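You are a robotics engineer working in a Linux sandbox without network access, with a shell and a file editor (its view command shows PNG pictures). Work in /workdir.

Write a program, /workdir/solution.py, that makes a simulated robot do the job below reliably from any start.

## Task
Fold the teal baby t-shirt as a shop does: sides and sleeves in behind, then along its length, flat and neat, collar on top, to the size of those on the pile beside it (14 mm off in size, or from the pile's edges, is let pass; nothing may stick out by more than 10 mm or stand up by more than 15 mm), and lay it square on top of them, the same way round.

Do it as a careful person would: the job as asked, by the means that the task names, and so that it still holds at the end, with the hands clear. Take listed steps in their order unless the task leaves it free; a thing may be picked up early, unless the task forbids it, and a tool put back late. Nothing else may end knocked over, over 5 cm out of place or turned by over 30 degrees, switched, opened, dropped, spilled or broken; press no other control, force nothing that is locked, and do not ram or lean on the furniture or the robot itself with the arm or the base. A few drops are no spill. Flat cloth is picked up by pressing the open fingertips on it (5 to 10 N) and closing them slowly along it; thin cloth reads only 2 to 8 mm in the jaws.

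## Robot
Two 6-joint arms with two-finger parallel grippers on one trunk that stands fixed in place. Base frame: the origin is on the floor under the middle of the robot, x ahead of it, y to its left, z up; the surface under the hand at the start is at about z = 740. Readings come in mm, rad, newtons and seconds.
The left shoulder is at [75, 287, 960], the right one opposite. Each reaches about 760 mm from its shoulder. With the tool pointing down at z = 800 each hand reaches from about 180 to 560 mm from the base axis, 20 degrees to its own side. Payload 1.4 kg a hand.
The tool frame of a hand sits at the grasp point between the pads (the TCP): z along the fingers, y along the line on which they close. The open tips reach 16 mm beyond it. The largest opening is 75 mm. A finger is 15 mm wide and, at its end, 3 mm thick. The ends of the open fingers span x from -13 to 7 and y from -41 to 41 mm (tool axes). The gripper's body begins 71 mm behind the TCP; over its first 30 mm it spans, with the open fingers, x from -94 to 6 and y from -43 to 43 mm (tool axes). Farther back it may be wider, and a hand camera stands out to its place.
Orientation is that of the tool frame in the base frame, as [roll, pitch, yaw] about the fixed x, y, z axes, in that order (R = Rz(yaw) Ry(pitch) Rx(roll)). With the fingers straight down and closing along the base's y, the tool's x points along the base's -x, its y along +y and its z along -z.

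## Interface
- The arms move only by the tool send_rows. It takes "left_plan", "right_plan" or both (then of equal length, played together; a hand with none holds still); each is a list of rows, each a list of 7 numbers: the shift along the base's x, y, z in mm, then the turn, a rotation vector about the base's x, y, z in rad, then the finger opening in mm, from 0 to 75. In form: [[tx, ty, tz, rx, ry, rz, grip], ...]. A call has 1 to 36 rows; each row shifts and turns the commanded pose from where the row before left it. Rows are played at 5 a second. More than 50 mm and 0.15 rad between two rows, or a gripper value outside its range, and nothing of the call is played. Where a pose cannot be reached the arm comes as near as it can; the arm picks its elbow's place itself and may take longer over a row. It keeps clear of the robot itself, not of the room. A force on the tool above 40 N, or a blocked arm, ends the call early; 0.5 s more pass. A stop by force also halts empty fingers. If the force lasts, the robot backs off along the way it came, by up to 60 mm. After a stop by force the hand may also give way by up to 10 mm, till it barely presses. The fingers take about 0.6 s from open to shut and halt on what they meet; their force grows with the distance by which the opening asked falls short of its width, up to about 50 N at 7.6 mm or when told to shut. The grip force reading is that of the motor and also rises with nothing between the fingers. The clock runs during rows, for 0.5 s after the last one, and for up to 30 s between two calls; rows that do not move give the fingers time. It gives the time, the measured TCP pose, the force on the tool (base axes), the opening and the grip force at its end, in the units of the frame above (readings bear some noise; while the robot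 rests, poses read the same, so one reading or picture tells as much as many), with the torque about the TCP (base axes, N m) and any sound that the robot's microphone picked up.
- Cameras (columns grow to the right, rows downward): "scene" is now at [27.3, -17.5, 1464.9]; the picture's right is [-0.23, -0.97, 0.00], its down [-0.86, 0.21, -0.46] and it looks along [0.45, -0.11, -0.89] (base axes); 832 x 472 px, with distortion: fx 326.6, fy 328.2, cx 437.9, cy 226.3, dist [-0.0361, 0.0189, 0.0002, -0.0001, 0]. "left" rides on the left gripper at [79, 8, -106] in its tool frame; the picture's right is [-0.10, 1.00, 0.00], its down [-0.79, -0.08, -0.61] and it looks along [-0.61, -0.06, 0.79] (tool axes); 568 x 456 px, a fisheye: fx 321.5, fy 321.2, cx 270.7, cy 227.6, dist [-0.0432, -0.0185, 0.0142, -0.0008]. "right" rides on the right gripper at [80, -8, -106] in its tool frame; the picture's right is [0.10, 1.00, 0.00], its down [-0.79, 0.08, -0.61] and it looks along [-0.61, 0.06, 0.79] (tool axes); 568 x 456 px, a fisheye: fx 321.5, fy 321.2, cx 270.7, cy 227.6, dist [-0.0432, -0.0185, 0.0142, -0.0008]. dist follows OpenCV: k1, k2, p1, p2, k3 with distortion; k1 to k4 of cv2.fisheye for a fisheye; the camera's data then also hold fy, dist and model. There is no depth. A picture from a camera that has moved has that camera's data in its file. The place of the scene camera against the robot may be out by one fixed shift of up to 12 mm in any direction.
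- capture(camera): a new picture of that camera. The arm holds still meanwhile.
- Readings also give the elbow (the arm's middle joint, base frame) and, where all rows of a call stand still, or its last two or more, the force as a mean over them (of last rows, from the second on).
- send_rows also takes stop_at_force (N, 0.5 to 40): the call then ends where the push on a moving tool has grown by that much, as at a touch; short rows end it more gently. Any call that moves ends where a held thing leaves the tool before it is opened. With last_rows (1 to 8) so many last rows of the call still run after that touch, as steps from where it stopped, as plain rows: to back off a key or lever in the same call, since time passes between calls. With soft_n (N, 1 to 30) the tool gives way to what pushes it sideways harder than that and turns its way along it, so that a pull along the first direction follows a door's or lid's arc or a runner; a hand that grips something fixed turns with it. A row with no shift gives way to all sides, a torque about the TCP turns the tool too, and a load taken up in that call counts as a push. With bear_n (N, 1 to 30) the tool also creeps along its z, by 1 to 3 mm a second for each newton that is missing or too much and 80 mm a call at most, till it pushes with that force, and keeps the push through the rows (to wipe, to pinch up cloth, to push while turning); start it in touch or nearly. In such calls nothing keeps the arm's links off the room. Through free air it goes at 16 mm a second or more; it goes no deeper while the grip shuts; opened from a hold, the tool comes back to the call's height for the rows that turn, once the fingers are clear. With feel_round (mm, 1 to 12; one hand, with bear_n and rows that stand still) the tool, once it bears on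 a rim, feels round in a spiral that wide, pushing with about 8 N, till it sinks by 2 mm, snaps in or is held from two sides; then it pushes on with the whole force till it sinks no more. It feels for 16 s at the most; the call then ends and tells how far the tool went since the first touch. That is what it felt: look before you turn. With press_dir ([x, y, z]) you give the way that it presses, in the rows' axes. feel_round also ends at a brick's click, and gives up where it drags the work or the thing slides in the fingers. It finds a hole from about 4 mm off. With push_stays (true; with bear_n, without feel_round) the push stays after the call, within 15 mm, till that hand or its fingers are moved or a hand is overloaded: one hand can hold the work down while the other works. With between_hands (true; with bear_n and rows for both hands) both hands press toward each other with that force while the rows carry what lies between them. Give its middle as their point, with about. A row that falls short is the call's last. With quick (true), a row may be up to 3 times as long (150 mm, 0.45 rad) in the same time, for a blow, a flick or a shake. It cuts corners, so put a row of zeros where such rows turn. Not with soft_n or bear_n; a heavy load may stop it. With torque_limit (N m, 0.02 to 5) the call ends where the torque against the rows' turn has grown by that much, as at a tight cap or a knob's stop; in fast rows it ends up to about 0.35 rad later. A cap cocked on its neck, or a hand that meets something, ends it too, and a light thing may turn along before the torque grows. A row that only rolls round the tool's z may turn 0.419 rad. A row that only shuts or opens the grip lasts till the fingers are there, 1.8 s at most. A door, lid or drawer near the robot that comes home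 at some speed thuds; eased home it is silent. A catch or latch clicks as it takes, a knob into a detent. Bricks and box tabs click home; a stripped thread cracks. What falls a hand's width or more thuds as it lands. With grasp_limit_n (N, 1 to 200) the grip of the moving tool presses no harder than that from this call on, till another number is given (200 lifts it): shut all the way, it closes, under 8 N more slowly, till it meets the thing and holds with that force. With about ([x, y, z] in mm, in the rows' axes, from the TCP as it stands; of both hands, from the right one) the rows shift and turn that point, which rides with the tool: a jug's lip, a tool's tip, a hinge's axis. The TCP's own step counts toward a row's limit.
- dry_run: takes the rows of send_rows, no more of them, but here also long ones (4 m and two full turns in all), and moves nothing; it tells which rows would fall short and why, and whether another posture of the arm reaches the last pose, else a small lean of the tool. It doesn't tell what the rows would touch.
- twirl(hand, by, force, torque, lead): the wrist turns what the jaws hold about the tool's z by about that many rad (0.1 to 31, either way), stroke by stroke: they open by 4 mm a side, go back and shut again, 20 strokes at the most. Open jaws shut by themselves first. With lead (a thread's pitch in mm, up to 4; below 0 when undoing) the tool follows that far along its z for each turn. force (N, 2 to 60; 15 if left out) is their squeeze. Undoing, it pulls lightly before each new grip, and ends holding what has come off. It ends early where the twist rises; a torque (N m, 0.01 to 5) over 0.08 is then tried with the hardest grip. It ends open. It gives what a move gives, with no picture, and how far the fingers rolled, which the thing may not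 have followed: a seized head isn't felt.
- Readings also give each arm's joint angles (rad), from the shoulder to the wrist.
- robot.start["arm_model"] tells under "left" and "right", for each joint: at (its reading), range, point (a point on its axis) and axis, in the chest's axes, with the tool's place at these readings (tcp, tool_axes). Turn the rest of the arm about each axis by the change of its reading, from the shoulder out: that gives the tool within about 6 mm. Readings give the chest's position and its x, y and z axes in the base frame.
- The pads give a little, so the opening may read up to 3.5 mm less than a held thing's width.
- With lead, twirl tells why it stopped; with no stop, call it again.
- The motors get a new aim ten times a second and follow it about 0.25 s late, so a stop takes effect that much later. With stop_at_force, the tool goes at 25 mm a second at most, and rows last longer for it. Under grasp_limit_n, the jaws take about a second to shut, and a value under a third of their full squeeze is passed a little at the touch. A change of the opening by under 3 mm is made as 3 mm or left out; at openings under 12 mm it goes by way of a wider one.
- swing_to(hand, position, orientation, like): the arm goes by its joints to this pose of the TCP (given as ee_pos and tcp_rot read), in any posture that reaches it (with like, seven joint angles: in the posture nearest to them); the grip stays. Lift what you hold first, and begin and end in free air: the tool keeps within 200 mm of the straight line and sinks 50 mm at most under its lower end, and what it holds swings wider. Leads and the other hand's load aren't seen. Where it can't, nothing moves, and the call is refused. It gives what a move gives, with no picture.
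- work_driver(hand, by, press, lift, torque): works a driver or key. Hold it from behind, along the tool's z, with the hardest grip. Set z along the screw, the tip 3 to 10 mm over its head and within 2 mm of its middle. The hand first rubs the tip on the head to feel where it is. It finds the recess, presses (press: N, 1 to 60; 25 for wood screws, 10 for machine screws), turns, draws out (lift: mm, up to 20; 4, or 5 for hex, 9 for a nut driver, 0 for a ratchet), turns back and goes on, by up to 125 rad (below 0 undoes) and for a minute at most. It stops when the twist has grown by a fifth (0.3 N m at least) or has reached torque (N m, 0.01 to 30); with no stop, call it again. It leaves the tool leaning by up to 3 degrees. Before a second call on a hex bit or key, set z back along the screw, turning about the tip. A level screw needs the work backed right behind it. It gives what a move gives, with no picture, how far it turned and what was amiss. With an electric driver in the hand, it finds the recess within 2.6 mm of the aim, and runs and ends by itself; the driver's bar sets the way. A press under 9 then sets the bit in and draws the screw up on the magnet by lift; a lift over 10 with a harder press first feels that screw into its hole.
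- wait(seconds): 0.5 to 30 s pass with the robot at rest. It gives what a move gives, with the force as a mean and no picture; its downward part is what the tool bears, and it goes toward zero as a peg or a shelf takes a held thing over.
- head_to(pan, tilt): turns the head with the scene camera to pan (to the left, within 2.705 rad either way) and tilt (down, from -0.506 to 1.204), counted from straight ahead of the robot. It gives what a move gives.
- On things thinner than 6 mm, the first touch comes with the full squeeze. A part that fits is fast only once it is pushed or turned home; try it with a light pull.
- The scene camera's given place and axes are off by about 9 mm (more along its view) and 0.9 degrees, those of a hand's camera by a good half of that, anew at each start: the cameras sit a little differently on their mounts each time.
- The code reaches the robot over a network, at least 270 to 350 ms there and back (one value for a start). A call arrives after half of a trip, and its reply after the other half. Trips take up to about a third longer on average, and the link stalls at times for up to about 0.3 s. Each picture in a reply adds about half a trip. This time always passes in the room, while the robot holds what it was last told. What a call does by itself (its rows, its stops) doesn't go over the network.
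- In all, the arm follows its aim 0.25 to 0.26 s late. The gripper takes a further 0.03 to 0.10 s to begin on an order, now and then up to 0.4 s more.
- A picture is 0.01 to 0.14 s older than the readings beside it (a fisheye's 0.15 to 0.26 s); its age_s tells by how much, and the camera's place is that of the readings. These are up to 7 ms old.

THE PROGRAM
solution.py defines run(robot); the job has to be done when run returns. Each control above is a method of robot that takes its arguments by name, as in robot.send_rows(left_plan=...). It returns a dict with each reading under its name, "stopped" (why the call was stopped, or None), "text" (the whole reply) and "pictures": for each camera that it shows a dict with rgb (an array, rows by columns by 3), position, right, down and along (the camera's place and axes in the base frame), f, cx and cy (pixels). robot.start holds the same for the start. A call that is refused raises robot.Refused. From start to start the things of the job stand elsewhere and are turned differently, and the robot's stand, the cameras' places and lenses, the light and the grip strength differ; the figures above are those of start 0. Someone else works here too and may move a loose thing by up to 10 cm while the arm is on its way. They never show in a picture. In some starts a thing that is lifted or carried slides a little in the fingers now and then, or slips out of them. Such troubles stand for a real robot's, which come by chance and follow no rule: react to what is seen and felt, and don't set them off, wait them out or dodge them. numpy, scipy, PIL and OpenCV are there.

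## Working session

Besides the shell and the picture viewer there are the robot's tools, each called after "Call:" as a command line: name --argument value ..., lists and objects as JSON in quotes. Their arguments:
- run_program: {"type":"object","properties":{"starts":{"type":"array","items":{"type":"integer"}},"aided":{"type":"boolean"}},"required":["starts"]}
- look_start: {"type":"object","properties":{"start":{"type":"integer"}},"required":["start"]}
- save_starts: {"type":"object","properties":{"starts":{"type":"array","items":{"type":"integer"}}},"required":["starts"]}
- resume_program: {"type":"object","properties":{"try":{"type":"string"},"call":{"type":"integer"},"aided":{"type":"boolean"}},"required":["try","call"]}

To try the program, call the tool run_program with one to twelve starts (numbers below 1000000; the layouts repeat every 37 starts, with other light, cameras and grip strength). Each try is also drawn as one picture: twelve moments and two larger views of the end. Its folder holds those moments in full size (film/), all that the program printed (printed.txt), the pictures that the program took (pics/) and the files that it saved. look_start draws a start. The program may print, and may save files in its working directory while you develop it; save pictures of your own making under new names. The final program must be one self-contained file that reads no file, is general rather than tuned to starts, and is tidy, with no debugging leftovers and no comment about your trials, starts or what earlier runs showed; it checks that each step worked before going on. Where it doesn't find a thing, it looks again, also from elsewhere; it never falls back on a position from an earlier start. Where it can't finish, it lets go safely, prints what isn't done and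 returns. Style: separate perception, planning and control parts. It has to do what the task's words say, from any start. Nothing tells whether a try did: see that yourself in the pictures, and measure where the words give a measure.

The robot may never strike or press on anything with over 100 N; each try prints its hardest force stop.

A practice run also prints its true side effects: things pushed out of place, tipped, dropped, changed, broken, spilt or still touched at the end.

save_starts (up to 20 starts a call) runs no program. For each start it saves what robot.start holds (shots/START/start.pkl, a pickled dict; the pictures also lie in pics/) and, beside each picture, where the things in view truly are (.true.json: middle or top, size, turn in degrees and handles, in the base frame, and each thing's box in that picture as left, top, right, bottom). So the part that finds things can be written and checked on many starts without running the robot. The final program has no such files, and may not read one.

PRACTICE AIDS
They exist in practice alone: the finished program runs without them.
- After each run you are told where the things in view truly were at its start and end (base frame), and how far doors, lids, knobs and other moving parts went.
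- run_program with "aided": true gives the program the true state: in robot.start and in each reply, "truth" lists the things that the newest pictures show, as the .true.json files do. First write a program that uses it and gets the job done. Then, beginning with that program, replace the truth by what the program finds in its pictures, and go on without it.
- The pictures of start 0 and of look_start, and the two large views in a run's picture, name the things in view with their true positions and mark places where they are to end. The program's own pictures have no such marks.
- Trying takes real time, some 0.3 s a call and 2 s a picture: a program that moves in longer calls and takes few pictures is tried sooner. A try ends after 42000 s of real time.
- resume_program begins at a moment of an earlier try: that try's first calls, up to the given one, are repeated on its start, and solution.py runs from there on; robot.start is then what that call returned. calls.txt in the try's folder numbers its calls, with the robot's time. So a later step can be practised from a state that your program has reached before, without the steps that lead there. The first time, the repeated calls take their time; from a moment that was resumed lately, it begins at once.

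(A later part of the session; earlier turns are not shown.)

```bash
cd /workdir/dev; cat b_see.py
```

```text
# -------------------------------------------------------------------------------------------------- perception

def mirrored(half):
    half = np.array(half, float)
    return np.vstack([half, half[::-1] * [1, -1]])


SHIRT = mirrored([(0, 134.5), (206, 134.5), (191, 173), (260, 216), (267, 214), (301, 158), (345.5, 56), (355, 45),
                  (344, 22), (342, 8)])
STRIP = mirrored([(0, 78), (336, 78), (346, 54), (354, 45), (345, 22)])
FOLDED = mirrored([(-90, 0), (-86, 62), (-64, 70), (-19, 78), (51, 81), (68, 74), (74, 52), (82, 44), (75, 25)])
PILE_SIZE = np.array([178.0, 163.0])
TABLE_AREA = (100, -420), (880, 650)
HEAD_POSES = (0.2, 1.05), (0.55, 1.0), (-0.2, 1.0)


class View:
    """A picture and the camera that took it."""

    def __init__(self, picture):
        self.rgb = cv2.GaussianBlur(picture["rgb"].astype(np.float32), (0, 0), 0.6)
        self.place = np.array(picture["position"], float)
        self.axes = np.array([picture[name] for name in ("right", "down", "along")], float)
        self.lens = picture

    def pixels(self, points):
        x, y, z = np.moveaxis((np.asarray(points, float) - self.place) @ self.axes.T, -1, 0)
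        k = self.lens["dist"]
        if self.lens["model"] == "fisheye":
            radius = np.maximum(np.hypot(x, y), 1e-9)
            angle = np.arctan2(radius, z)
            scale = angle * np.polyval([k[3], k[2], k[1], k[0], 1], angle ** 2) / radius
            u, v = x * scale, y * scale
        else:
            a, b = x / np.maximum(z, 1.0), y / np.maximum(z, 1.0)
            square = a * a + b * b
            scale = np.polyval([k[4], k[1], k[0], 1], square)
            u = a * scale + 2 * k[2] * a * b + k[3] * (square + 2 * a * a)
            v = b * scale + 2 * k[3] * a * b + k[2] * (square + 2 * b * b)
        return np.stack([self.lens["cx"] + self.lens["f"] * u, self.lens["cy"] + self.lens["fy"] * v], -1)

    def fingertip_offset(self, pose):
        """A hand camera sits a little off its stated place: the fingertips in its picture tell how far, or None."""
        def seen(points):
            return self.pixels(pose.tcp + np.array(points, float) @ pose.axes.T)

        stencil = np.zeros(self.rgb.shape[:2], np.float32)
        for margin, weight in ((3.0, -1.0), (0.0, 1.0)):
            for side in (1, -1):
                wedge = [(6, -margin, 11 + 2 * margin), (6, 2.5 + margin, 11 + 2 * margin),
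                         (6, 10 + margin, -11), (-2, -margin, -8)]
                corners = seen([(x, side * (pose.grip / 2 + y), z) for x, y, z in wedge])
                cv2.fillPoly(stencil, [np.round(corners * 16).astype(np.int32)], weight, shift=4)
        left, top, wide, tall = cv2.boundingRect((stencil != 0).astype(np.uint8))
        slack = 26
        window = self.rgb[top - slack:top + tall + slack, left - slack:left + wide + slack]
        plain = ~is_teal(window)
        dark = plain & (window[..., 0] < np.percentile(window[..., 0][plain], [10, 90]).mean())
        score = cv2.matchTemplate(dark.astype(np.float32), stencil[top:top + tall, left:left + wide], cv2.TM_CCORR)
        _, best, _, shift = cv2.minMaxLoc(cv2.GaussianBlur(score, (0, 0), 1.0))
        if best < 0.45 * (stencil > 0).sum():
            return None
        return (slack - np.array(shift)) * np.linalg.norm(pose.tip - self.place) / self.lens["f"]


def tealness(rgb):
    return (rgb[..., 1] - rgb[..., 0]) / (rgb[..., 1] + rgb[..., 0] + 8)


def warmth(rgb):
    return (rgb[..., 0] - rgb[..., 2]) / (rgb[..., 0] + rgb[..., 2] + 8)


def is_teal(rgb):
    return (tealness(rgb) > 0.1) & (warmth(rgb) < -0.05)


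def is_yellow(rgb):
    green = (2 * rgb[..., 1] - rgb[..., 0] - rgb[..., 2]) / (rgb.sum(-1) + 12)
    return (green > 0.055) & (warmth(rgb) > 0.2)


class Patch:
    """A coloured thing seen from above: the outline of its largest piece, and the points and outward normals of
    all its rim that is its own and not that of an arm in front of it. face_up: a print shows on it."""

    def __init__(self, outline, points, normals, face_up):
        self.outline, self.points, self.normals, self.face_up = outline, points, normals, face_up
        self.centre = centroid(outline)

    def rim(self, keep=slice(None)):
        return self.points[keep], self.normals[keep]

    def box(self, angle):
        """The frame of the smallest box around it, headed as near to this angle as may be."""
        middle, _, degrees = cv2.minAreaRect(self.outline.astype(np.float32))
        return Frame(middle, angle + wrapped(4 * (degrees * DEG - angle)) / 4)

    def crease(self, frame, side):
        """How far one side's edge lies from the shirt's middle, near the hem and near the shoulder (nan if hidden)."""
        u, v = (frame.local(self.points) * [1, SIDE[side]]).T
        on_edge = (SIDE[side] * self.normals @ frame.v > 0.9) & (v > 40)
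        stretches = [v[on_edge & (low < u) & (u < high)] for low, high in ((8, 100), (235, 325))]
        return np.array([np.median(found) if len(found) > 10 else np.nan for found in stretches])


def outward(outline):
    return unit(np.roll(outline, -4, 0) - np.roll(outline, 4, 0))[:, ::-1] * [-1, 1]


def centroid(polygon):
    moments = cv2.moments(polygon.astype(np.float32))
    return np.array([moments["m10"], moments["m01"]]) / moments["m00"]


class TopView:
    """The level plane at one height, redrawn from a view at a pixel a millimetre."""

    def __init__(self, view, low, high, height):
        self.low = np.round(low)
        x, y = np.meshgrid(np.arange(self.low[0], high[0]), np.arange(self.low[1], high[1]))
        where = view.pixels(np.dstack([x, y, np.full_like(x, TABLE_Z + height)])).astype(np.float32)
        self.rgb = cv2.remap(view.rgb, where, None, cv2.INTER_LINEAR)

    def colour(self, points):
        where = (np.asarray(points) - self.low).astype(np.float32)
        return cv2.remap(self.rgb, where.reshape(1, -1, 2), None, cv2.INTER_LINEAR).reshape(where.shape[:-1] + (3,))

    def patch(self, is_colour):
        mask = cv2.morphologyEx(is_colour(self.rgb).astype(np.uint8), cv2.MORPH_OPEN, np.ones((3, 3), np.uint8))
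        contours = cv2.findContours(mask, cv2.RETR_EXTERNAL, cv2.CHAIN_APPROX_NONE)[0]
        contours, pieces = sorted(contours, key=cv2.contourArea, reverse=True), []
        for contour in contours:
            if cv2.contourArea(contour) > (300 if pieces else 1500):
                points = gaussian_filter1d(contour[:, 0] + self.low, 1.5, axis=0, mode="wrap")
                normals = outward(points)
                pieces.append((points + 0.5 * normals, normals))
        if not pieces:
            return None
        points, normals = map(np.vstack, zip(*pieces))
        beyond = self.colour(points + 5.5 * normals)
        wood = ((warmth(beyond) > max(0.55 * np.percentile(warmth(beyond), 80), 0.08))
                & (beyond[:, 0] > 0.5 * np.percentile(beyond[:, 0], 80)))
        own = minimum_filter1d(wood, 7, mode="wrap")
        enclosed = cv2.drawContours(np.zeros_like(mask), contours, 0, 1, cv2.FILLED) > mask
        return Patch(pieces[0][0], points[own], normals[own], (warmth(self.rgb[enclosed]) > 0.15).sum() > 1000)


Fit = namedtuple("Fit", "frame share scale")


def distance_map(shape):
    """A function that tells how far points lie outside a polygon."""
    low = np.floor(shape.min(0)) - 100
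    inside = np.zeros((2 * np.ptp(shape, axis=0) + 400).astype(int)[::-1], np.uint8)
    cv2.fillPoly(inside, [np.round((shape - low) * 32).astype(np.int32)], 1, shift=4)
    depth = cv2.distanceTransform(1 - inside, cv2.DIST_L2, 5) - cv2.distanceTransform(inside, cv2.DIST_L2, 5)
    depth = cv2.GaussianBlur(depth.astype(float) / 2, (0, 0), 1.5)
    return lambda uv, order=1: map_coordinates(depth, np.moveaxis(2 * (uv - low), -1, 0)[::-1], order=order, mode="nearest")


def match(shape, rim, guess, reach, turn, scale=0.0):
    """The frame in which a polygon best fits a rim, near a guess, and the share of the rim that then fits."""
    if len(rim[0]) < 30:
        return Fit(guess, 0.0, 1.0)
    outside = distance_map(shape)
    every = max(len(rim[0]) // 120, 1)
    points, normals = rim[0][::every], rim[1][::every]
    probes = guess.local(np.vstack([points + 3 * normals, points - 3 * normals]))
    wanted, pivot = np.repeat([3.0, -3.0], len(points)), probes.mean(0)

    def misfit(x, order):
        x = np.atleast_2d(x)[:, None]
        d = (probes - pivot) * (1 + x[..., 3:4])
        cos, sin = np.cos(x[..., 2]), np.sin(x[..., 2])
        turned = np.stack([cos * d[..., 0] - sin * d[..., 1], sin * d[..., 0] + cos * d[..., 1]], -1)
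        return outside(pivot + x[..., :2] + turned, order) - wanted

    steps = np.arange(-(reach // 5), reach // 5 + 1) * 5.0
    turns = np.arange(-(turn // 0.07), turn // 0.07 + 1) * 0.07
    tries = np.stack(np.meshgrid(steps, steps, turns, [0.0]), -1).reshape(-1, 4)
    doubt = np.array([reach, reach, turn, max(scale, 1e-5)]) / 4
    costs = np.minimum(misfit(tries, 0) ** 2, 64).mean(1) + 0.1 * ((tries / doubt) ** 2).sum(1)
    x = least_squares(lambda x: np.append(misfit(x, 1)[0], x / doubt), tries[np.argmin(costs)],
                      bounds=(-5 * doubt, 5 * doubt), loss="soft_l1", f_scale=2.0, x_scale=doubt, max_nfev=25).x
    frame = Frame((0, 0), guess.angle - x[2])
    frame.origin = guess.world(pivot) - frame.world(pivot + x[:2])
    return Fit(frame, float((abs(misfit(x, 1)) < 4).mean()), 1 + x[3])


def table_edges(top, middle):
    """The table's far and right edges: where the wood's colour ends, beyond the things that lie on it."""
    wood = np.where(is_teal(top.rgb) | is_yellow(top.rgb), np.nan, warmth(top.rgb))
    column, row = np.round(middle - top.low).astype(int)

    def drop(lines):
        profile = np.ma.median(np.ma.masked_invalid(lines), axis=0).filled(np.nanmedian(lines))
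        return int(np.argmin(gaussian_filter1d(profile, 4, order=1)))

    far = column + drop(wood[max(row - 150, 0):row + 300:6, column:])
    right = row - drop(wood[row::-1, max(far - 260, 0):far - 20:6].T)
    return top.low[0] + far, top.low[1] + right


Sighting = namedtuple("Sighting", "camera view pose")  # pose: as the hand that bears the camera reads it

# How far things may be off: an arm's joints, and a camera's place and axes (along and about its own axes).
JOINT_DOUBT = np.array([0.6, 0.7, 1.0, 3.5, 2.5, 2.5]) * DEG
MOUNT_DOUBT = {"scene": np.array([10, 10, 12, DEG, DEG, DEG]),
               **dict.fromkeys(HANDS, np.array([4, 4, 6, 0.5 * DEG, 0.5 * DEG, 0.4 * DEG]))}


class Calibration:
    """Where the arms and the cameras really are. It is made from 36 numbers, each in units of its doubt."""

    def __init__(self, x=np.zeros(36)):
        self.mounts = {camera: doubt * x[6 * k:6 * k + 6] for k, (camera, doubt) in enumerate(MOUNT_DOUBT.items())}
        self.errors = {}
        for hand, y in zip(HANDS, x[18:].reshape(2, 9)):
            # An arm reads its place best with the fingers down, straight ahead of its shoulder; there it only sags.
            ahead, turns = SHOULDER[hand] + [405, 0, -100], JOINT_DOUBT * y[:6]
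            astray = turned_joints(hand, ahead[None], FINGERS_DOWN[None], turns)[0][0] - ahead
            self.errors[hand] = ArmError(hand, turns, [3, 0, -4] + 2.5 * y[6:] - astray)

    def cameras(self, camera, sightings):
        """The real places and axes of one camera in some of its pictures."""
        places, axes = np.array([s.view.place for s in sightings]), np.array([s.view.axes for s in sightings])
        places = places + self.mounts[camera][:3] @ axes
        axes = Rotation.from_rotvec(-self.mounts[camera][3:]).as_matrix() @ axes
        if camera not in HANDS:
            return places, axes
        tips, tools = np.array([s.pose.tip for s in sightings]), np.array([s.pose.axes for s in sightings])
        real_tips, real_tools = self.errors[camera].real(tips, tools)
        turns = real_tools @ tools.swapaxes(1, 2)
        return real_tips + np.einsum("nij,nj->ni", turns, places - tips), axes @ turns.swapaxes(1, 2)

    def view(self, sighting):
        view = copy(sighting.view)
        (view.place,), (view.axes,) = self.cameras(sighting.camera, [sighting])
        return view


def rim_rays(view, centre):
    """The lines of sight to the flat shirt's rim in the camera's axes, and how much each is to be trusted."""
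    patch = TopView(view, centre - 340, centre + 340, 2).patch(is_teal)
    points = np.array([at_height(xy, 2) for xy in patch.points[::6]] if patch else []).reshape(-1, 3)
    pixels = view.pixels(points)
    rays = points[((pixels > 6) & (pixels < np.array(view.rgb.shape[1::-1]) - 7)).all(1)] - view.place
    return unit(rays) @ view.axes.T, 1 / (1 + (rays ** 2).sum(1) / abs(rays[:, 2]) / 250)


def fingertip_misfit(calibration, hand, sightings, offsets):
    """A hand camera's mount must agree with where it sees the fingertips."""
    if not offsets:
        return np.zeros(2)
    tip = sightings[0].view.axes @ (sightings[0].pose.tip - sightings[0].view.place)
    shift = calibration.mounts[hand][:3] + np.cross(calibration.mounts[hand][3:], tip)
    return (shift[:2] - tip[:2] / tip[2] * shift[2] - np.median(offsets, 0)) / 0.7


def calibrate(sightings, guess):
    """The calibration under which all pictures show the flat shirt in one place, and the share of its rim that fits."""
    groups = {camera: [s for s in sightings if s.camera == camera] for camera in MOUNT_DOUBT}
    rims = {camera: [rim_rays(s.view, guess.world([175, 0])) for s in group] for camera, group in groups.items()}
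    weights = np.concatenate([weight for rim in rims.values() for _, weight in rim])
    offsets = {h: [o for o in (s.view.fingertip_offset(s.pose) for s in groups[h]) if o is not None] for h in HANDS}
    outside = distance_map(SHIRT)

    def unpack(x):
        return Calibration(x[3:]), Frame(guess.origin + 20 * x[:2], guess.angle + 2 * DEG * x[2])

    def misfit(calibration, frame):
        points = []
        for camera, group in groups.items():
            for place, axes, (rays, _) in zip(*calibration.cameras(camera, group), rims[camera]):
                rays = rays @ axes
                points.append(place + rays * (TABLE_Z + 2 - place[2]) / rays[:, 2:])
        return outside(frame.local(np.vstack(points)))

    def residuals(x, blur):
        calibration, frame = unpack(x)
        off = misfit(calibration, frame) * weights / blur
        return np.concatenate([x, np.sign(off) * np.sqrt(np.log1p(off ** 2))]
                              + [fingertip_misfit(calibration, h, groups[h], offsets[h]) for h in HANDS])

    x = np.zeros(39)
    for blur in (12, 4, 1):
        x = least_squares(residuals, x, args=(blur,), max_nfev=15, ftol=1e-3).x
    return Calibration(x[3:]), float((abs(misfit(*unpack(x))) < 4).mean())


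class Eyes:
    """Takes the pictures and finds the shirt and the pile in them."""

    def __init__(self, robot):
        self.robot, self.calibration, self.last_seen = robot, Calibration(), {}
        robot.head_to(pan=HEAD_POSES[0][0], tilt=HEAD_POSES[0][1])

    def sighting(self, camera, pose=None):
        return Sighting(camera, View(DBG.snap(self.robot, camera)["pictures"][camera]), pose)  # DEV
        return Sighting(camera, View(self.robot.capture(camera=camera)["pictures"][camera]), pose)

    def scene(self):
        return self.calibration.view(self.sighting("scene"))

    def find(self, is_colour, height, name):
        """The scene picture and the patch of this colour in it. The head turns elsewhere if the thing isn't there."""
        for pan, tilt in HEAD_POSES[1:] + HEAD_POSES[:1]:
            view = self.scene()
            patch = TopView(view, *TABLE_AREA, height).patch(is_colour)
            if patch:
                self.last_seen[is_colour] = patch.outline, height
                return view, patch
            self.robot.head_to(pan=pan, tilt=tilt)
        raise Trouble(f"the {name} is not to be seen")

    def sees_change(self):
        """Whether what the arms leave in sight of a thing's rim is off from where it was last seen."""
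        view = self.scene()
        for is_colour, (outline, height) in self.last_seen.items():
            patch = TopView(view, *TABLE_AREA, height).patch(is_colour)
            if patch and len(patch.points) >= 100:
                DBG.p('unmoved', is_colour.__name__, round(100 * (abs(distance_map(outline)(patch.points)) < 7).mean()), len(patch.points))  # DEV
                if (abs(distance_map(outline)(patch.points)) < 7).mean() < 0.6:
                    return True
        return False

    def shirt(self, height):
        return self.find(is_teal, height, "teal shirt")[1]

    def flat_shirt(self):
        """The frame of the shirt as it lies open, and the table's edges."""
        view, patch = self.find(is_teal, 2, "teal shirt")
        fit = match(SHIRT, patch.rim(), Frame(patch.centre - centroid(SHIRT), 0), 30, 0.6, 0.2)
        if fit.share < 0.7:
            raise Trouble("the shirt does not lie flat and open")
        return fit.frame, table_edges(TopView(view, *TABLE_AREA, 0), patch.centre)

    def packet(self, support, angle, shape=None):
        """The folded shirt's frame and outline. It is thick, most of all at its fold: where its rim faces the camera,
        that is seen near its foot, elsewhere near its top. shape: its known outline, in case some of it is hidden."""
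        view, patch = self.find(is_teal, support + 8, "teal shirt")
        if patch.face_up != (support > 0):
            raise Trouble("the shirt lies the wrong way up")
        rough = patch.box(angle)

        def corrected(points, normals):
            rays = (points - view.place[:2]) / (view.place[2] - TABLE_Z - support)
            rise = np.interp(rough.local(points)[:, :1], (-80, 80), (18, 4))
            return points - rays * np.where(dot(normals, rays) > 0, rise, -3)

        patch.outline = corrected(patch.outline, outward(patch.outline))
        frame = patch.box(angle)
        if shape is not None and len(patch.points) < 0.9 * len(patch.outline):
            return match(shape, (corrected(*patch.rim()), patch.normals), Frame(frame.origin, angle), 40, 0.2).frame, shape
        return frame, frame.local(patch.outline)

    def held_on_pile(self, pile, hold, depth):
        """How the shirt lies in the pile's frame while a hand holds it, so deep in from its left edge.
        That is told by the edges that face the camera, and by the hand."""
        outline = pile.local(self.shirt(PILE_TOP + 8).outline)
        u, v = (outline - centroid(outline)).T
        near, right = outline[(u < 0) & (abs(v) < 45)], outline[(v < 0) & (abs(u + 10) < 50)]
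        turn = np.arctan(theilslopes(*right.T[::-1])[0] - theilslopes(*near.T)[0]) / 2 + 2 * DEG
        u, v = Frame((0, 0), turn).local(outline).T
        left = Frame((0, 0), turn).local(pile.local(hold))[1] + depth - 4
        middle = np.percentile(u, [4, 99]).mean(), (np.percentile(v, 6) + left) / 2
        return Frame(Frame((0, 0), turn).world(middle), turn)

    def from_above(self, hand, pose, pile):
        """The shirt's outline in the pile's frame, as the camera of a hand that stands over it sees it."""
        view = self.calibration.view(self.sighting(hand, pose))
        DBG.top(view, pile)  # DEV
        patch = TopView(view, pile.origin - 180, pile.origin + 180, PILE_TOP + 8).patch(is_teal)
        return pile.local((patch or self.shirt(PILE_TOP + 8)).outline)

    def pile(self):
        outline = self.find(is_yellow, PILE_TOP - 8, "pile")[1].outline
        return match(FOLDED, (outline, outward(outline)), Frame(centroid(outline), 0), 10, 0.8).frame


def place_shape(shape, patch, angle):
    """Fits a shape to a patch that is seen whole, wherever it lies."""
    return match(shape, patch.rim(), Frame(patch.centre - Frame((0, 0), angle).world(centroid(shape)), angle), 25, 0.3)
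```

```bash
cd /workdir/dev; cat c_kin.py d_plan.py
```

```text
# ---------------------------------------------------------------------------------------- planning: the arms

# Balls that fill the arm: link (upper arm, forearm, wrist, hand), centre in that link's axes, radius.
BALLS = np.array([(0, 80, 0, 0, 38), (0, 140, 0, 0, 38), (0, 200, 0, 0, 38),
                  (1, 0, 0, 0, 57), (1, 20, 0, 45, 55), (1, 70, 0, 42, 48), (1, 120, 0, 28, 42), (1, 165, 0, 18, 40),
                  (1, 210, 0, 10, 36), (2, 0, 0, 0, 42), (2, 70, 0, 0, 34), (2, 70, 0, 45, 34), (2, 70, 0, 85, 34),
                  (3, 93, 0, -122, 20), (3, 40, 0, -120, 12), (3, -45, 0, -141, 34), (3, -11, 25, -71, 28),
                  (3, -11, -25, -71, 28), (3, -73, 32, -79, 26), (3, -73, -32, -79, 26), (3, -8, 0, -33, 24),
                  (3, 3, 0, 5, 10)], float)
LINK, RADII = BALLS[:, 0].astype(int), BALLS[:, 4]


def posture(hand, tips, axes):
    """For many poses: how far the arm is from its joints' limits, and the centres of balls that fill it."""
    y, z = axes[:, :, 1], axes[:, :, 2]
    directions, points = arm_chain(hand, tips, axes)
    across, (shoulder, elbow, wrist, knuckle) = directions[:, 1], points[:, 1:5].swapaxes(0, 1)
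    out, link = np.cross(across, UP), unit(knuckle - wrist)
    span = np.linalg.norm(wrist - shoulder, axis=1, keepdims=True)
    pitch = slope(wrist - elbow, out) - slope(link, out) - 0.24
    unrolled = unit(across - dot(across, z) * z)
    roll = np.arctan2(dot(np.cross(y, unrolled), z), dot(unrolled, y))
    slack = np.hstack([508 - span, span - 110, 200 * (1.52 - abs(pitch)), 200 * (2.02 - abs(roll)),
                       200 * (1.4 - abs(np.arcsin(np.clip(dot(z, across), -1, 1))))]).min(1)
    along = np.stack([unit(elbow - shoulder), unit(wrist - elbow), link], 1)
    sideways = np.broadcast_to(across[:, None], along.shape)
    frames = np.concatenate([np.stack([along, sideways, np.cross(along, sideways)], -1), axes[:, None]], 1)
    origins = np.stack([shoulder, elbow, wrist, tips - axes @ TIP], 1)
    return slack, origins[:, LINK] + (frames[:, LINK] * BALLS[:, None, 1:4]).sum(-1)


def gaps(balls, others, mine=slice(None), theirs=slice(None)):
    a, b = balls[:, mine], others[:, theirs]
    square = dot(a, a) + dot(b, b).swapaxes(1, 2) - 2 * a @ b.swapaxes(1, 2)
    return np.sqrt(np.maximum(square, 0)) - RADII[mine, None] - RADII[theirs]


class Room:
    """What the arms keep clear of: the robot's own shelf, the table, the wall and the cupboard on the right.
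    doubt: how far an arm may be from where it is thought to be."""

    def __init__(self, far, right, errors, doubt=0.0):
        self.far, self.right, self.errors, self.doubt = far, right, errors, doubt

    def clearance(self, hand, balls):
        x, y, z = np.moveaxis(balls, -1, 0)
        cupboard = np.hypot(np.maximum(self.far - 355 - x, 0), np.maximum(y - self.right + 62, 0))
        furniture = (np.minimum(cupboard, self.far - x) - RADII).min(1) - 14
        table = (z - TABLE_Z - RADII)[:, :-2].min(1) - 18
        beyond = np.stack([x - 157, abs(y) - 430, abs(z - 830) - 32])
        shelf = np.linalg.norm(np.maximum(beyond, 0), axis=0) + np.minimum(beyond.max(0), 0)
        foot = np.hypot(np.hypot(x - 60, y - SHOULDER[hand][1]), np.maximum(z - 1000, 0)) - 54
        shelf[:, -2:] -= 12
        body = (np.minimum(shelf, foot) - RADII)[:, LINK >= 2].min(1)
        fold = gaps(balls, balls, LINK == 3, LINK == 0).min((1, 2)) - 5
        return [furniture - self.doubt, table - self.doubt / 2, body - self.doubt / 2, fold]

    def limits(self, poses):
        arms = {hand: posture(hand, *pose) for hand, pose in poses.items()}
        spare = [row for hand, (slack, balls) in arms.items() for row in [slack] + self.clearance(hand, balls)]
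        if len(arms) == 2:
            apart, arm = gaps(arms["left"][1], arms["right"][1]) - self.doubt, LINK < 3
            spare += [apart[:, arm].min((1, 2)) - 12, apart[:, :, arm].min((1, 2)) - 12,
                      apart[:, ~arm][:, :, ~arm].min((1, 2)) - 8]
        return np.array(spare)

    def spare(self, poses):
        """poses: hand -> (tips, angles). The room to spare in mm, a row for each kind of limit; the limits hold both
        for the arms as they really stand and as the robot reads them."""
        real = {hand: (tips, tool_axes(angles)) for hand, (tips, angles) in poses.items()}
        return np.minimum(self.limits(real), self.limits({hand: self.errors[hand].read(*real[hand]) for hand in real}))

    def spare_along(self, paths):
        return self.spare({hand: (np.array([p.tip for p in path]), np.array([p.angles for p in path]))
                           for hand, path in paths.items()})


def blend(way, t):
    """The weights of a way's points at the shares t of its length."""
    length = np.concatenate([[0], np.cumsum(np.linalg.norm(np.diff(way, axis=0), axis=1) + 1e-6)])
    return np.stack([np.interp(t * length[-1], length, column) for column in np.eye(len(way))], -1)


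class Move:
    """A hand's wished way from one pose to another, and how freely the planner may depart from it.
    sweep: how far along its closing line the hand stands from the start before it has pinched.
    yawing: the least and the most by which the yaw at the start may depart."""

    def __init__(self, start, goal, free_start=(0, 0, 0), free_goal=(0, 0, 0), roam=0.0, way=None, sweep=0.0,
                 yawing=(-np.pi, np.pi)):
        self.start, self.goal, self.grip = start, goal, goal.grip
        self.roam, self.sweep, self.yawing = roam, sweep, yawing
        self.freedom = np.array([free_start, free_goal, (0.3, 0.25, 0.25)], float)
        self.way = np.array([start.tip, goal.tip] if way is None else way, float)

    def at(self, t, x):
        """Tips and angles at the shares t of the way, for each row of departures x."""
        tips = blend(self.way, t) @ self.way
        t = t[None, :, None]
        bump = 4 * t * (1 - t)
        first, last, middle = (self.freedom[k] * x[:, None, 3 * k:3 * k + 3] for k in range(3))
        first[..., 0] = np.clip(first[..., 0], *self.yawing)
        angles = (1 - t) * (self.start.angles + first) + t * (self.goal.angles + last) + bump * middle
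        shift = self.roam * x[:, None, 9:12]
        shift[..., 2] = np.maximum(shift[..., 2], 0)
        return tips + bump * shift, angles


class Track:
    """A fixed way with the tool's angles at each of its points, and the changes to them that the planner may make."""

    def __init__(self, way, angles, changes, grip, sweep=0.0):
        self.way, self.angles, self.grip, self.sweep = np.array(way, float), np.array(angles, float), grip, sweep
        self.changes = np.array([np.broadcast_to(change, self.angles.shape) for change in changes])

    def at(self, t, x):
        weights = blend(self.way, t)
        angles = self.angles + np.tensordot(x[:, :len(self.changes)], self.changes, 1)
        return np.tile(weights @ self.way, (len(x), 1, 1)), weights @ angles


def minimise(residuals, size):
    """Damped Gauss-Newton from the wish itself and, if that stays tight, from the best of some samples."""
    def descend(x):
        for _ in range(18):
            r = residuals(np.vstack([x, x + 0.02 * np.eye(size)]))
            slope = (r[1:] - r[0]) / 0.02
            steps = np.array([np.linalg.solve(slope @ slope.T + damping * np.eye(size), -slope @ r[0])
                              for damping in (0, 3, 30, 300)])
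            tries = x + np.vstack([steps, 0.4 * steps])
            costs = (residuals(tries) ** 2).sum(1)
            if costs.min() > 0.99 * (r[0] ** 2).sum() - 1e-3:
                return (r[0] ** 2).sum(), x
            x = tries[np.argmin(costs)]
        return costs.min(), x

    best = descend(np.zeros(size))
    chance = np.random.default_rng(0)
    for side, enough in ((1, 12), (-1, 16), (0, 20), (-1, 30), (1, 40), (-1, 50)):
        if best[0] > enough:
            samples = 0.6 * side * best[1] + chance.normal(size=(100, size))
            seeds = samples[np.argsort((residuals(samples) ** 2).sum(1))[:2]]
            best = min([best] + [descend(x) for x in seeds], key=lambda found: found[0])
    return best[1]


def plan_moves(room, moves, step=42.0, hover=0.0, still=None, count=15):
    """Paths for hands that move together, each from its first pose to its last, at most step mm a row.
    There is also room to hover that high over both ends. still: the poses of the hands that stay."""
    checks = np.append(np.linspace(0, 1, count), [0, 0, 1])

    def residuals(x):
        poses = {}
        for k, (hand, move) in enumerate(moves.items()):
            tips, angles = move.at(checks, x[:, 12 * k:12 * k + 12])
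            yaw = angles[:, -3:-1, :1]
            tips[:, -3:-1] += move.sweep * (np.cos(yaw) * [0, 1, 0] - np.sin(yaw) * [1, 0, 0])
            tips[:, -2:, 2] += hover
            poses[hand] = tips.reshape(-1, 3), angles.reshape(-1, 3)
        for hand, pose in (still or {}).items():
            poses.setdefault(hand, tuple(np.tile(v, (len(x) * len(checks), 1)) for v in (pose.tip, pose.angles)))
        spare = room.spare(poses).T.reshape(len(x), -1)
        return np.hstack([x, np.minimum(spare - 8, 0) / 4 + np.minimum(spare - 2, 0) / 2])

    x = minimise(residuals, 12 * len(moves))

    def ways(t):
        return [np.vstack(move.at(t, x[None, 12 * k:12 * k + 12])) for k, move in enumerate(moves.values())]

    fine = np.linspace(0, 1, 200)
    rows = (np.linalg.norm(np.diff(ways(fine), axis=2), axis=3) / [[step], [0.125]]).max((0, 1))
    rows = np.append(0, np.cumsum(rows + 1e-6))
    eased = np.linspace(0, 1, max(int(np.ceil(1.15 * rows[-1])), 2) + 1)
    eased = 0.7 * eased + 0.3 * (3 * eased ** 2 - 2 * eased ** 3)
    return {hand: [Pose(*pose, move.grip) for pose in zip(*way)]
            for (hand, move), way in zip(moves.items(), ways(np.interp(eased * rows[-1], rows, fine)))}


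def line(start, goal, step=43.0, least=1):
    turn = np.linalg.norm(goal.angles - start.angles)
    count = max(least, int(np.ceil(max(np.linalg.norm(goal.tip - start.tip) / step, turn / 0.13))))
    return [start.toward(goal, (k + 1) / count) for k in range(count)]


# --------------------------------------------------------------------------------------- planning: the cloth

PARK = {"left": Pose([265, 420, 965], [30 * DEG, 0, 0], 40), "right": Pose([198, -220, 985], [0, 12 * DEG, 0], 40)}
CREASE = np.array([70.0, 74.0])  # from the shirt's middle to a side fold, near the hem and near the shoulder
CREASE_AT = (50.0, 280.0)
CUFF_HOLD, CORNER_HOLD = np.array([252.0, 184.0]), np.array([26.0, 117.0])
END_HOLD = 15.0  # in from the sides, where the hands hold an end of the shirt
HEM_GOAL = np.array([324.0, 8.0])  # where the hem is laid: a little to the left, for the roll shifts it back
NEAREST_HEM = 246.0
TOLERANCE = 14.0  # in size, and from the pile's edges
PILE_GAP = 27.0  # between the pile and the folded shirt beside it
BALANCE = -12.0  # of the folded shirt, from its middle
LANDING = 4.0  # along the pile, where the roll is aimed
LEANING_ON = 7.0  # degrees by which the hand leans on in the roll, against the drag of the shirt's thick end
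HELD_GOAL = Frame((4.5, -3), -2 * DEG)  # how the shirt is to lie on the pile while held: it settles from there
# The way on which the folded shirt's right edge is rolled over: first from the foot of the pile, then from its right
# edge; leftward and up, in shares of the width that hangs from the hand, and the hand's tilt in degrees.
RISING = np.array([(-0.88, 0.47, 2), (-0.53, 0.71, -14), (-0.06, 0.81, -28), (0.26, 0.91, -38)])
SINKING = np.array([(0.38, 0.73, -44), (0.58, 0.73, -49), (0.77, 0.62, -53), (0.885, 0.45, -56), (0.96, 0.28, -58),
                    (0.985, 0.125, -58)])
TRAIL = 6.0
PATS = (35, 38), (35, -38), (-55, -38), (-25, 40), (-56, 42), (-67, 46)

# bite: of the inner fingertip from the rim; gap: of the outer one; thick: the cloth under the lower one;
# holds: the least reading of a good pinch; force: with which the fingertips press.
Cloth = namedtuple("Cloth", "bite gap thick holds force")
SINGLE, HEM = Cloth(18, 9, 1.5, 1.0, 6), Cloth(21, 12, 1.5, 1.3, 6)
# Ways to scoop up the folded shirt's edge, each for the case that the one before has missed a layer.
# depth: how much of the edge gets into the jaws; by the rest of the bite the shirt is pushed away.
Scoop = namedtuple("Scoop", "cloth tilt depth")
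SCOOPS = (Scoop(Cloth(42, 10, 0, 5.6, 6), 25, 27), Scoop(Cloth(47, 10, 0, 5.6, 6), 20, 31),
          Scoop(Cloth(50, 10, 0, 4.5, 6), 17, 35))

# Poses from which a hand looks at the flat shirt: along it, to the hand's side, up; yaw, lean and tilt in degrees.
LOOKOUTS = ((30, 170, 90, -45, 0, 0), (60, 130, 90, -90, 0, -35), (170, 160, 100, -90, 5, 0), (110, 70, 80, 0, 0, -45),
            (0, 60, 110, -10, -5, 0), (40, -20, 75, 10, -5, 0), (10, -160, 100, 45, 0, 0))


def plan_lookout(room, hand, poses, frame, lookout):
    """The path of one hand to a lookout while the other stays, or None if there is no room for it."""
    u, v, height, *angles = np.multiply(lookout, [1, SIDE[hand], 1, SIDE[hand], 1, SIDE[hand]])
    goal = Pose(at_height(frame.world([u + max(265 - frame.origin[0], 0), v]), height), np.multiply(angles, DEG), 60)
    path = plan_moves(room, {hand: Move(poses[hand], goal, free_goal=(0.3, 0.3, 0.3), roam=45.0)}, still=poses)[hand]
    spare = room.spare_along({hand: path, other(hand): [poses[other(hand)]] * len(path)})
    return path if (spare > np.minimum(spare[:, :1], 0) - 4).all() else None


class Grab:
    """A pinch of an edge: the inner fingertip presses on the spot, the outer one sweeps in from beyond the rim."""

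    def __init__(self, spot, inward, angles, outline, cloth):
        self.spot, self.cloth = np.array(spot, float), cloth
        self.sense = np.sign(closing_line(angles) @ inward)
        self.yaw, self.lean, self.tilt = angles[0], angles[1], self.sense * angles[2]
        self.inward = level(self.sense * closing_line(angles))
        self.opening = 20.0
        while self.opening < min((cloth.bite + 28) / np.cos(self.tilt), 70) and any(
                cv2.pointPolygonTest(outline.astype(np.float32), self.spot + beside * heading(self.yaw) - (
                    self.opening + 1.5) * np.cos(self.tilt) * self.inward[:2], True) > -cloth.gap for beside in (-6, 0, 6)):
            self.opening += 1

    def closing(self):
        low = self.cloth.thick + 4 * abs(np.sin(self.lean))
        return [Pose(at_height(self.spot, low + (grip / 2 + 2) * abs(np.sin(self.tilt)))
                     - self.inward * (grip / 2 + 1.5 + 0.1 * (self.opening - grip)) * np.cos(self.tilt),
                     [self.yaw, self.lean, self.sense * self.tilt], grip)
                for grip in np.linspace(self.opening, 0, int(self.opening / 5.2) + 1)]

    def letting_go(self, pose):
        """From a pinch that has missed, back up to where the next one begins."""
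        start = self.closing()[0]
        return [pose.toward(start, 0.4).moved(8 * UP), start.moved(12 * UP), start.moved(20 * UP)]

    def bite_deeper(self):
        self.spot += 5 * self.inward[:2]
        self.opening = min(self.opening + 5, 75)
        self.tilt -= 3 * DEG * (self.cloth is SINGLE)


def reflect(point, a, b):
    along, d = unit(np.subtract(b, a)), np.subtract(point, a)
    return a + 2 * (d @ along) * along - d


def fold_way(here, flat, goal, height, fullness=1.6):
    """The way of a held edge over its fold line, from here on: short of taut, so that the rest is not dragged."""
    s = np.linspace(-1, 1, 81)[:, None]
    power = np.where(s < 0, 1.4, fullness)
    way = flat + (s + 1) / 2 * (goal - flat) + height * (1 - abs(s) ** power) ** (1 / power) * UP
    return np.vstack([here, way[np.argmin(np.linalg.norm(way - here, axis=1)) + 3:]])


def side_holds(side, shape):
    """Where the hands hold one side of the shirt: at the cuff and near the hem, as far as these still lie out."""
    k, holds = SIDE[side], {}
    for hand, uv, part in ((side, CUFF_HOLD, shape[:, 0] > 150), (other(side), CORNER_HOLD, shape[:, 0] < 50)):
        outermost = max(shape[part], key=lambda point: k * point[1])
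        if cv2.pointPolygonTest(shape.astype(np.float32), uv * [1, k], True) > 5:
            holds[hand] = uv * [1, k]
        elif k * outermost[1] > 105:
            holds[hand] = outermost - [0, k * SINGLE.bite]
    return holds


def side_moves(side, frame, holds, crease, held=None):
    """The hands take one side over the crease: from where they hold it, or else from where they should."""
    k, moves = SIDE[side], {}
    for hand, uv in holds.items():
        end = reflect(uv, *np.transpose([CREASE_AT, k * crease]))
        flat = at_height(frame.world(uv), 0)
        goal = at_height(frame.world(end), 16 + 3 * (hand != side or side == "right"))
        yaw, turn = (20 * DEG, 0.15) if hand == side else (25 * DEG, 0.35)
        start = held[hand] if held else Pose(flat, [frame.angle + k * yaw, 0, 0], 0)
        moves[hand] = Move(start, Pose(goal, [2 * frame.angle - start.angles[0], 0, k * 18 * DEG], 0),
                           (0, 0, 0) if held else (turn, 0.35, 0), (turn, 0.4, 0.3), sweep=0 if held else 17 * k,
                           way=fold_way(start.tip, flat, goal, 0.42 * np.linalg.norm(uv - end)),
                           yawing=sorted((-k * 40 * DEG, k * np.pi)))
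    return moves


def tightening_moves(side, before, frame, excess, held):
    """The held side follows the shirt along its length, and is drawn on by twice what its crease lies too far out.
    Where an arm hides the crease, that is taken to lie a little too far out."""
    excess, moves = np.nan_to_num(excess, nan=5 if side == "right" else 1) + 2, {}
    for hand, pose in held.items():
        pull = np.clip(excess[int(hand == side)], -2, 12)
        shift = frame.turned([(before.local(pose.tip) - frame.local(pose.tip))[0], -2 * SIDE[side] * pull])
        moves[hand] = Move(pose, pose.moved(level(shift)), free_goal=(0.1, 0.2, 0.15))
    return moves


def end_angles(hand, frame, tilt):
    """A hand at an end of the shirt closes along it and leans in from its own side. tilt: the nearer finger lower."""
    return np.array([frame.angle - SIDE[hand] * 90 * DEG, 30 * DEG, SIDE[hand] * tilt * DEG])


def hem_holds(shape):
    """Where the hands hold the corners of a shape's nearer end."""
    holds, (u, v) = {}, shape.T
    for hand, k in SIDE.items():
        across = np.median(k * v[(abs(u.min() + 45 - u) < 15) & (k * v > 30)]) - END_HOLD
        holds[hand] = np.array([u[abs(k * v - across) < 5].min() + HEM.bite, k * across])
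    return holds


def hem_stances(frame, holds):
    poses = {h: Pose(at_height(frame.world(uv), 0), end_angles(h, frame, 4), 0) for h, uv in holds.items()}
    return {h: Move(p, p, (0.12, 0.12, 0), (0.12, 0.12, 0), sweep=-18 * SIDE[h]) for h, p in poses.items()}


def end_lifts(frame, held, tops):
    """The held end goes up to where the hands point down."""
    return {h: Move(pose, Pose(tops[h], end_angles(h, frame, 0), 0), free_goal=(0.15, 0.2, 0.3),
                    way=[pose.tip, pose.tip + 25 * UP, tops[h]]) for h, pose in held.items()}


def end_lays(frame, held, goals, run, height, tilt):
    """The held end comes down at its goals, on an arch whose top lies run before them."""
    moves = {}
    for hand, uv in goals.items():
        goal = at_height(frame.world(uv), 29)
        way = fold_way(held[hand].tip, at_height(frame.world(uv - [2 * run, 0]), 0), goal, height)
        moves[hand] = Move(held[hand], Pose(goal, end_angles(hand, frame, -tilt), 0), free_goal=(0.15, 0.2, 0.4), way=way)
    return moves


def pressing_track(spot, yaw, shift=(0, 0), opening=72):
    """Both fingertips stay on the cloth, so the hand keeps its angles. The soft arm trails its aim, which goes on."""
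    goal = spot + level(np.add(shift, TRAIL * unit(shift)))
    return Track([spot, goal], [(yaw, 0, 0)] * 2, [(0.4, 0, 0), (0, 0.3, 0)], opening)


def beside(pile):
    return Frame(pile.world([LANDING, -PILE_SIZE[1] - PILE_GAP]), pile.angle)


def sliding_track(packet, goal):
    """Two fingertips take the folded shirt to its goal. The last stretch runs to the left, so that the soft arm trails
    its aim in a known way."""
    spot, turn = np.array([BALANCE, 0]), 1.065 * (goal.angle - packet.angle)
    way = [packet.world(spot), goal.world(spot - [0, 45]), goal.world(spot + [0, TRAIL])]
    angles = [(goal.angle - share * turn, 0, 0) for share in (1, 0.1, 0)]
    return Track([at_height(xy, 5) for xy in way], angles, [(0.15, 0, 0), (0, 0.3, 0)], 72)


def side_hold(shape, scoop):
    """Where the hand holds the folded shirt: at its right edge, where it balances."""
    return np.array([BALANCE, shape[abs(shape[:, 0] - BALANCE) < 12, 1].min() + scoop.cloth.bite])


def plan_roll(room, poses, packet, shape, pile, scoop):
    """The folded shirt's right edge is rolled over to the pile's left edge. Its other edge stays on the table until
    the shirt leans, which keeps the folds shut, and slides onto the pile while the hand bears most of the weight.
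    The shirt turns with the hand's lean, so an arm that is short of room rather tilts the hand less."""
    half = PILE_SIZE[1] / 2
    hanging = half + np.ptp(shape[abs(shape[:, 0] - BALANCE) < 30, 1]) / 2 + 4 - scoop.depth
    v, z = np.vstack([RISING[:, :2] * hanging - [half + 15, PILE_TOP], SINKING[:, :2] * hanging - [half, 0]]).T
    astray = np.interp(v, (-105, 20), (1, 0))[:, None] * beside(pile).local(packet.origin)
    places = pile.world(np.column_stack([np.full_like(v, LANDING + BALANCE), v]) + astray)
    way = ([at_height(packet.world(side_hold(shape, scoop) + [0, on]), up) for on, up in ((0, 4), (3, 24))]
           + [at_height(xy, PILE_TOP + up) for xy, up in zip(places, z)])
    tilts = np.concatenate([[scoop.tilt, scoop.tilt - 6], RISING[:, 2], SINKING[:, 2]])[:, None]
    early, late = np.interp(tilts, (-28, scoop.tilt), (0, 1)), np.interp(tilts, (-58, -44), (1, 0))
    middle, tilted = 1 - early - late, np.interp(tilts, (-49, 0), (1, 0))
    angles = ((pile.angle + early * (packet.angle - pile.angle)) * [1, 0, 0]
              + (tilts * UP + [0, 21, 0] - early * [0, LEANING_ON, 0]) * DEG)
    changes = [[0, 18, 0] - early * [0, 3, 0], early * [7, 2, 0], early * [0, 1.5, 0], early * [0, 0, 2],
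               tilted * [0, 0, 10], middle * [6, 0, 0], late * [12, -9, 0], late * [0, 0, 8], late * [2, 2.5, 0]]
    track = Track(way, angles, [np.multiply(change, DEG) for change in changes], 0, sweep=-0.65 * scoop.cloth.bite)
    return plan_moves(room, {"left": track}, 26, 53, poses, 24)["left"]


def squaring_move(held, goal, lying):
    """The held edge goes to where it belongs, and draws the shirt after it. It cannot push it to the right.
    lying: how the shirt lies in the frame of its goal."""
    hold = goal.local(held.tip)
    shift = np.clip(1.1 * (lying.local(hold) - hold), (-25, -2), (25, 30))
    end = Pose(held.tip + level(goal.turned(shift)), held.angles - [np.clip(1.2 * lying.angle, -0.25, 0.06), 0, 0], 0)
    lift = (12 + np.clip(shift[1], 0, 18)) * UP
    return Move(held, end, free_goal=(0.03, 0.1, 0.2), way=[held.tip, held.tip + lift, end.tip + lift, end.tip])


def overview_move(start, pile):
    """To where the hand's camera looks down on the pile."""
    goal = Pose(at_height(pile.world([-25, 0]), 225), [pile.angle, 0, 0], 0)
    return Move(start, goal, free_goal=(0.1, 0.2, 0.05), roam=45.0)


def release_moves(grab, pose, opening, out):
    """The jaws open without lifting the cloth's edge, then sweep outward over it and rise."""
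    across = grab.sense * pose.axes[:, 1]
    outward = unit(level(across))
    opens = [pose.moved(-across * (grip - 4) / 2 + outward * shift, grip)
             for grip, shift in ((0.55 * opening, 0.18 * opening), (opening, 0.4 * opening))]
    way = [opens[-1].tip + a * outward + b * UP for a, b in ((0, 0), (0.75 * out, 3), (out, 14), (out - 6, 42))]
    return opens, Move(opens[-1], Pose(way[-1], pose.angles * [1, 1, 0.7], opening), free_goal=(0.1, 0.3, 0.5), way=way)
```

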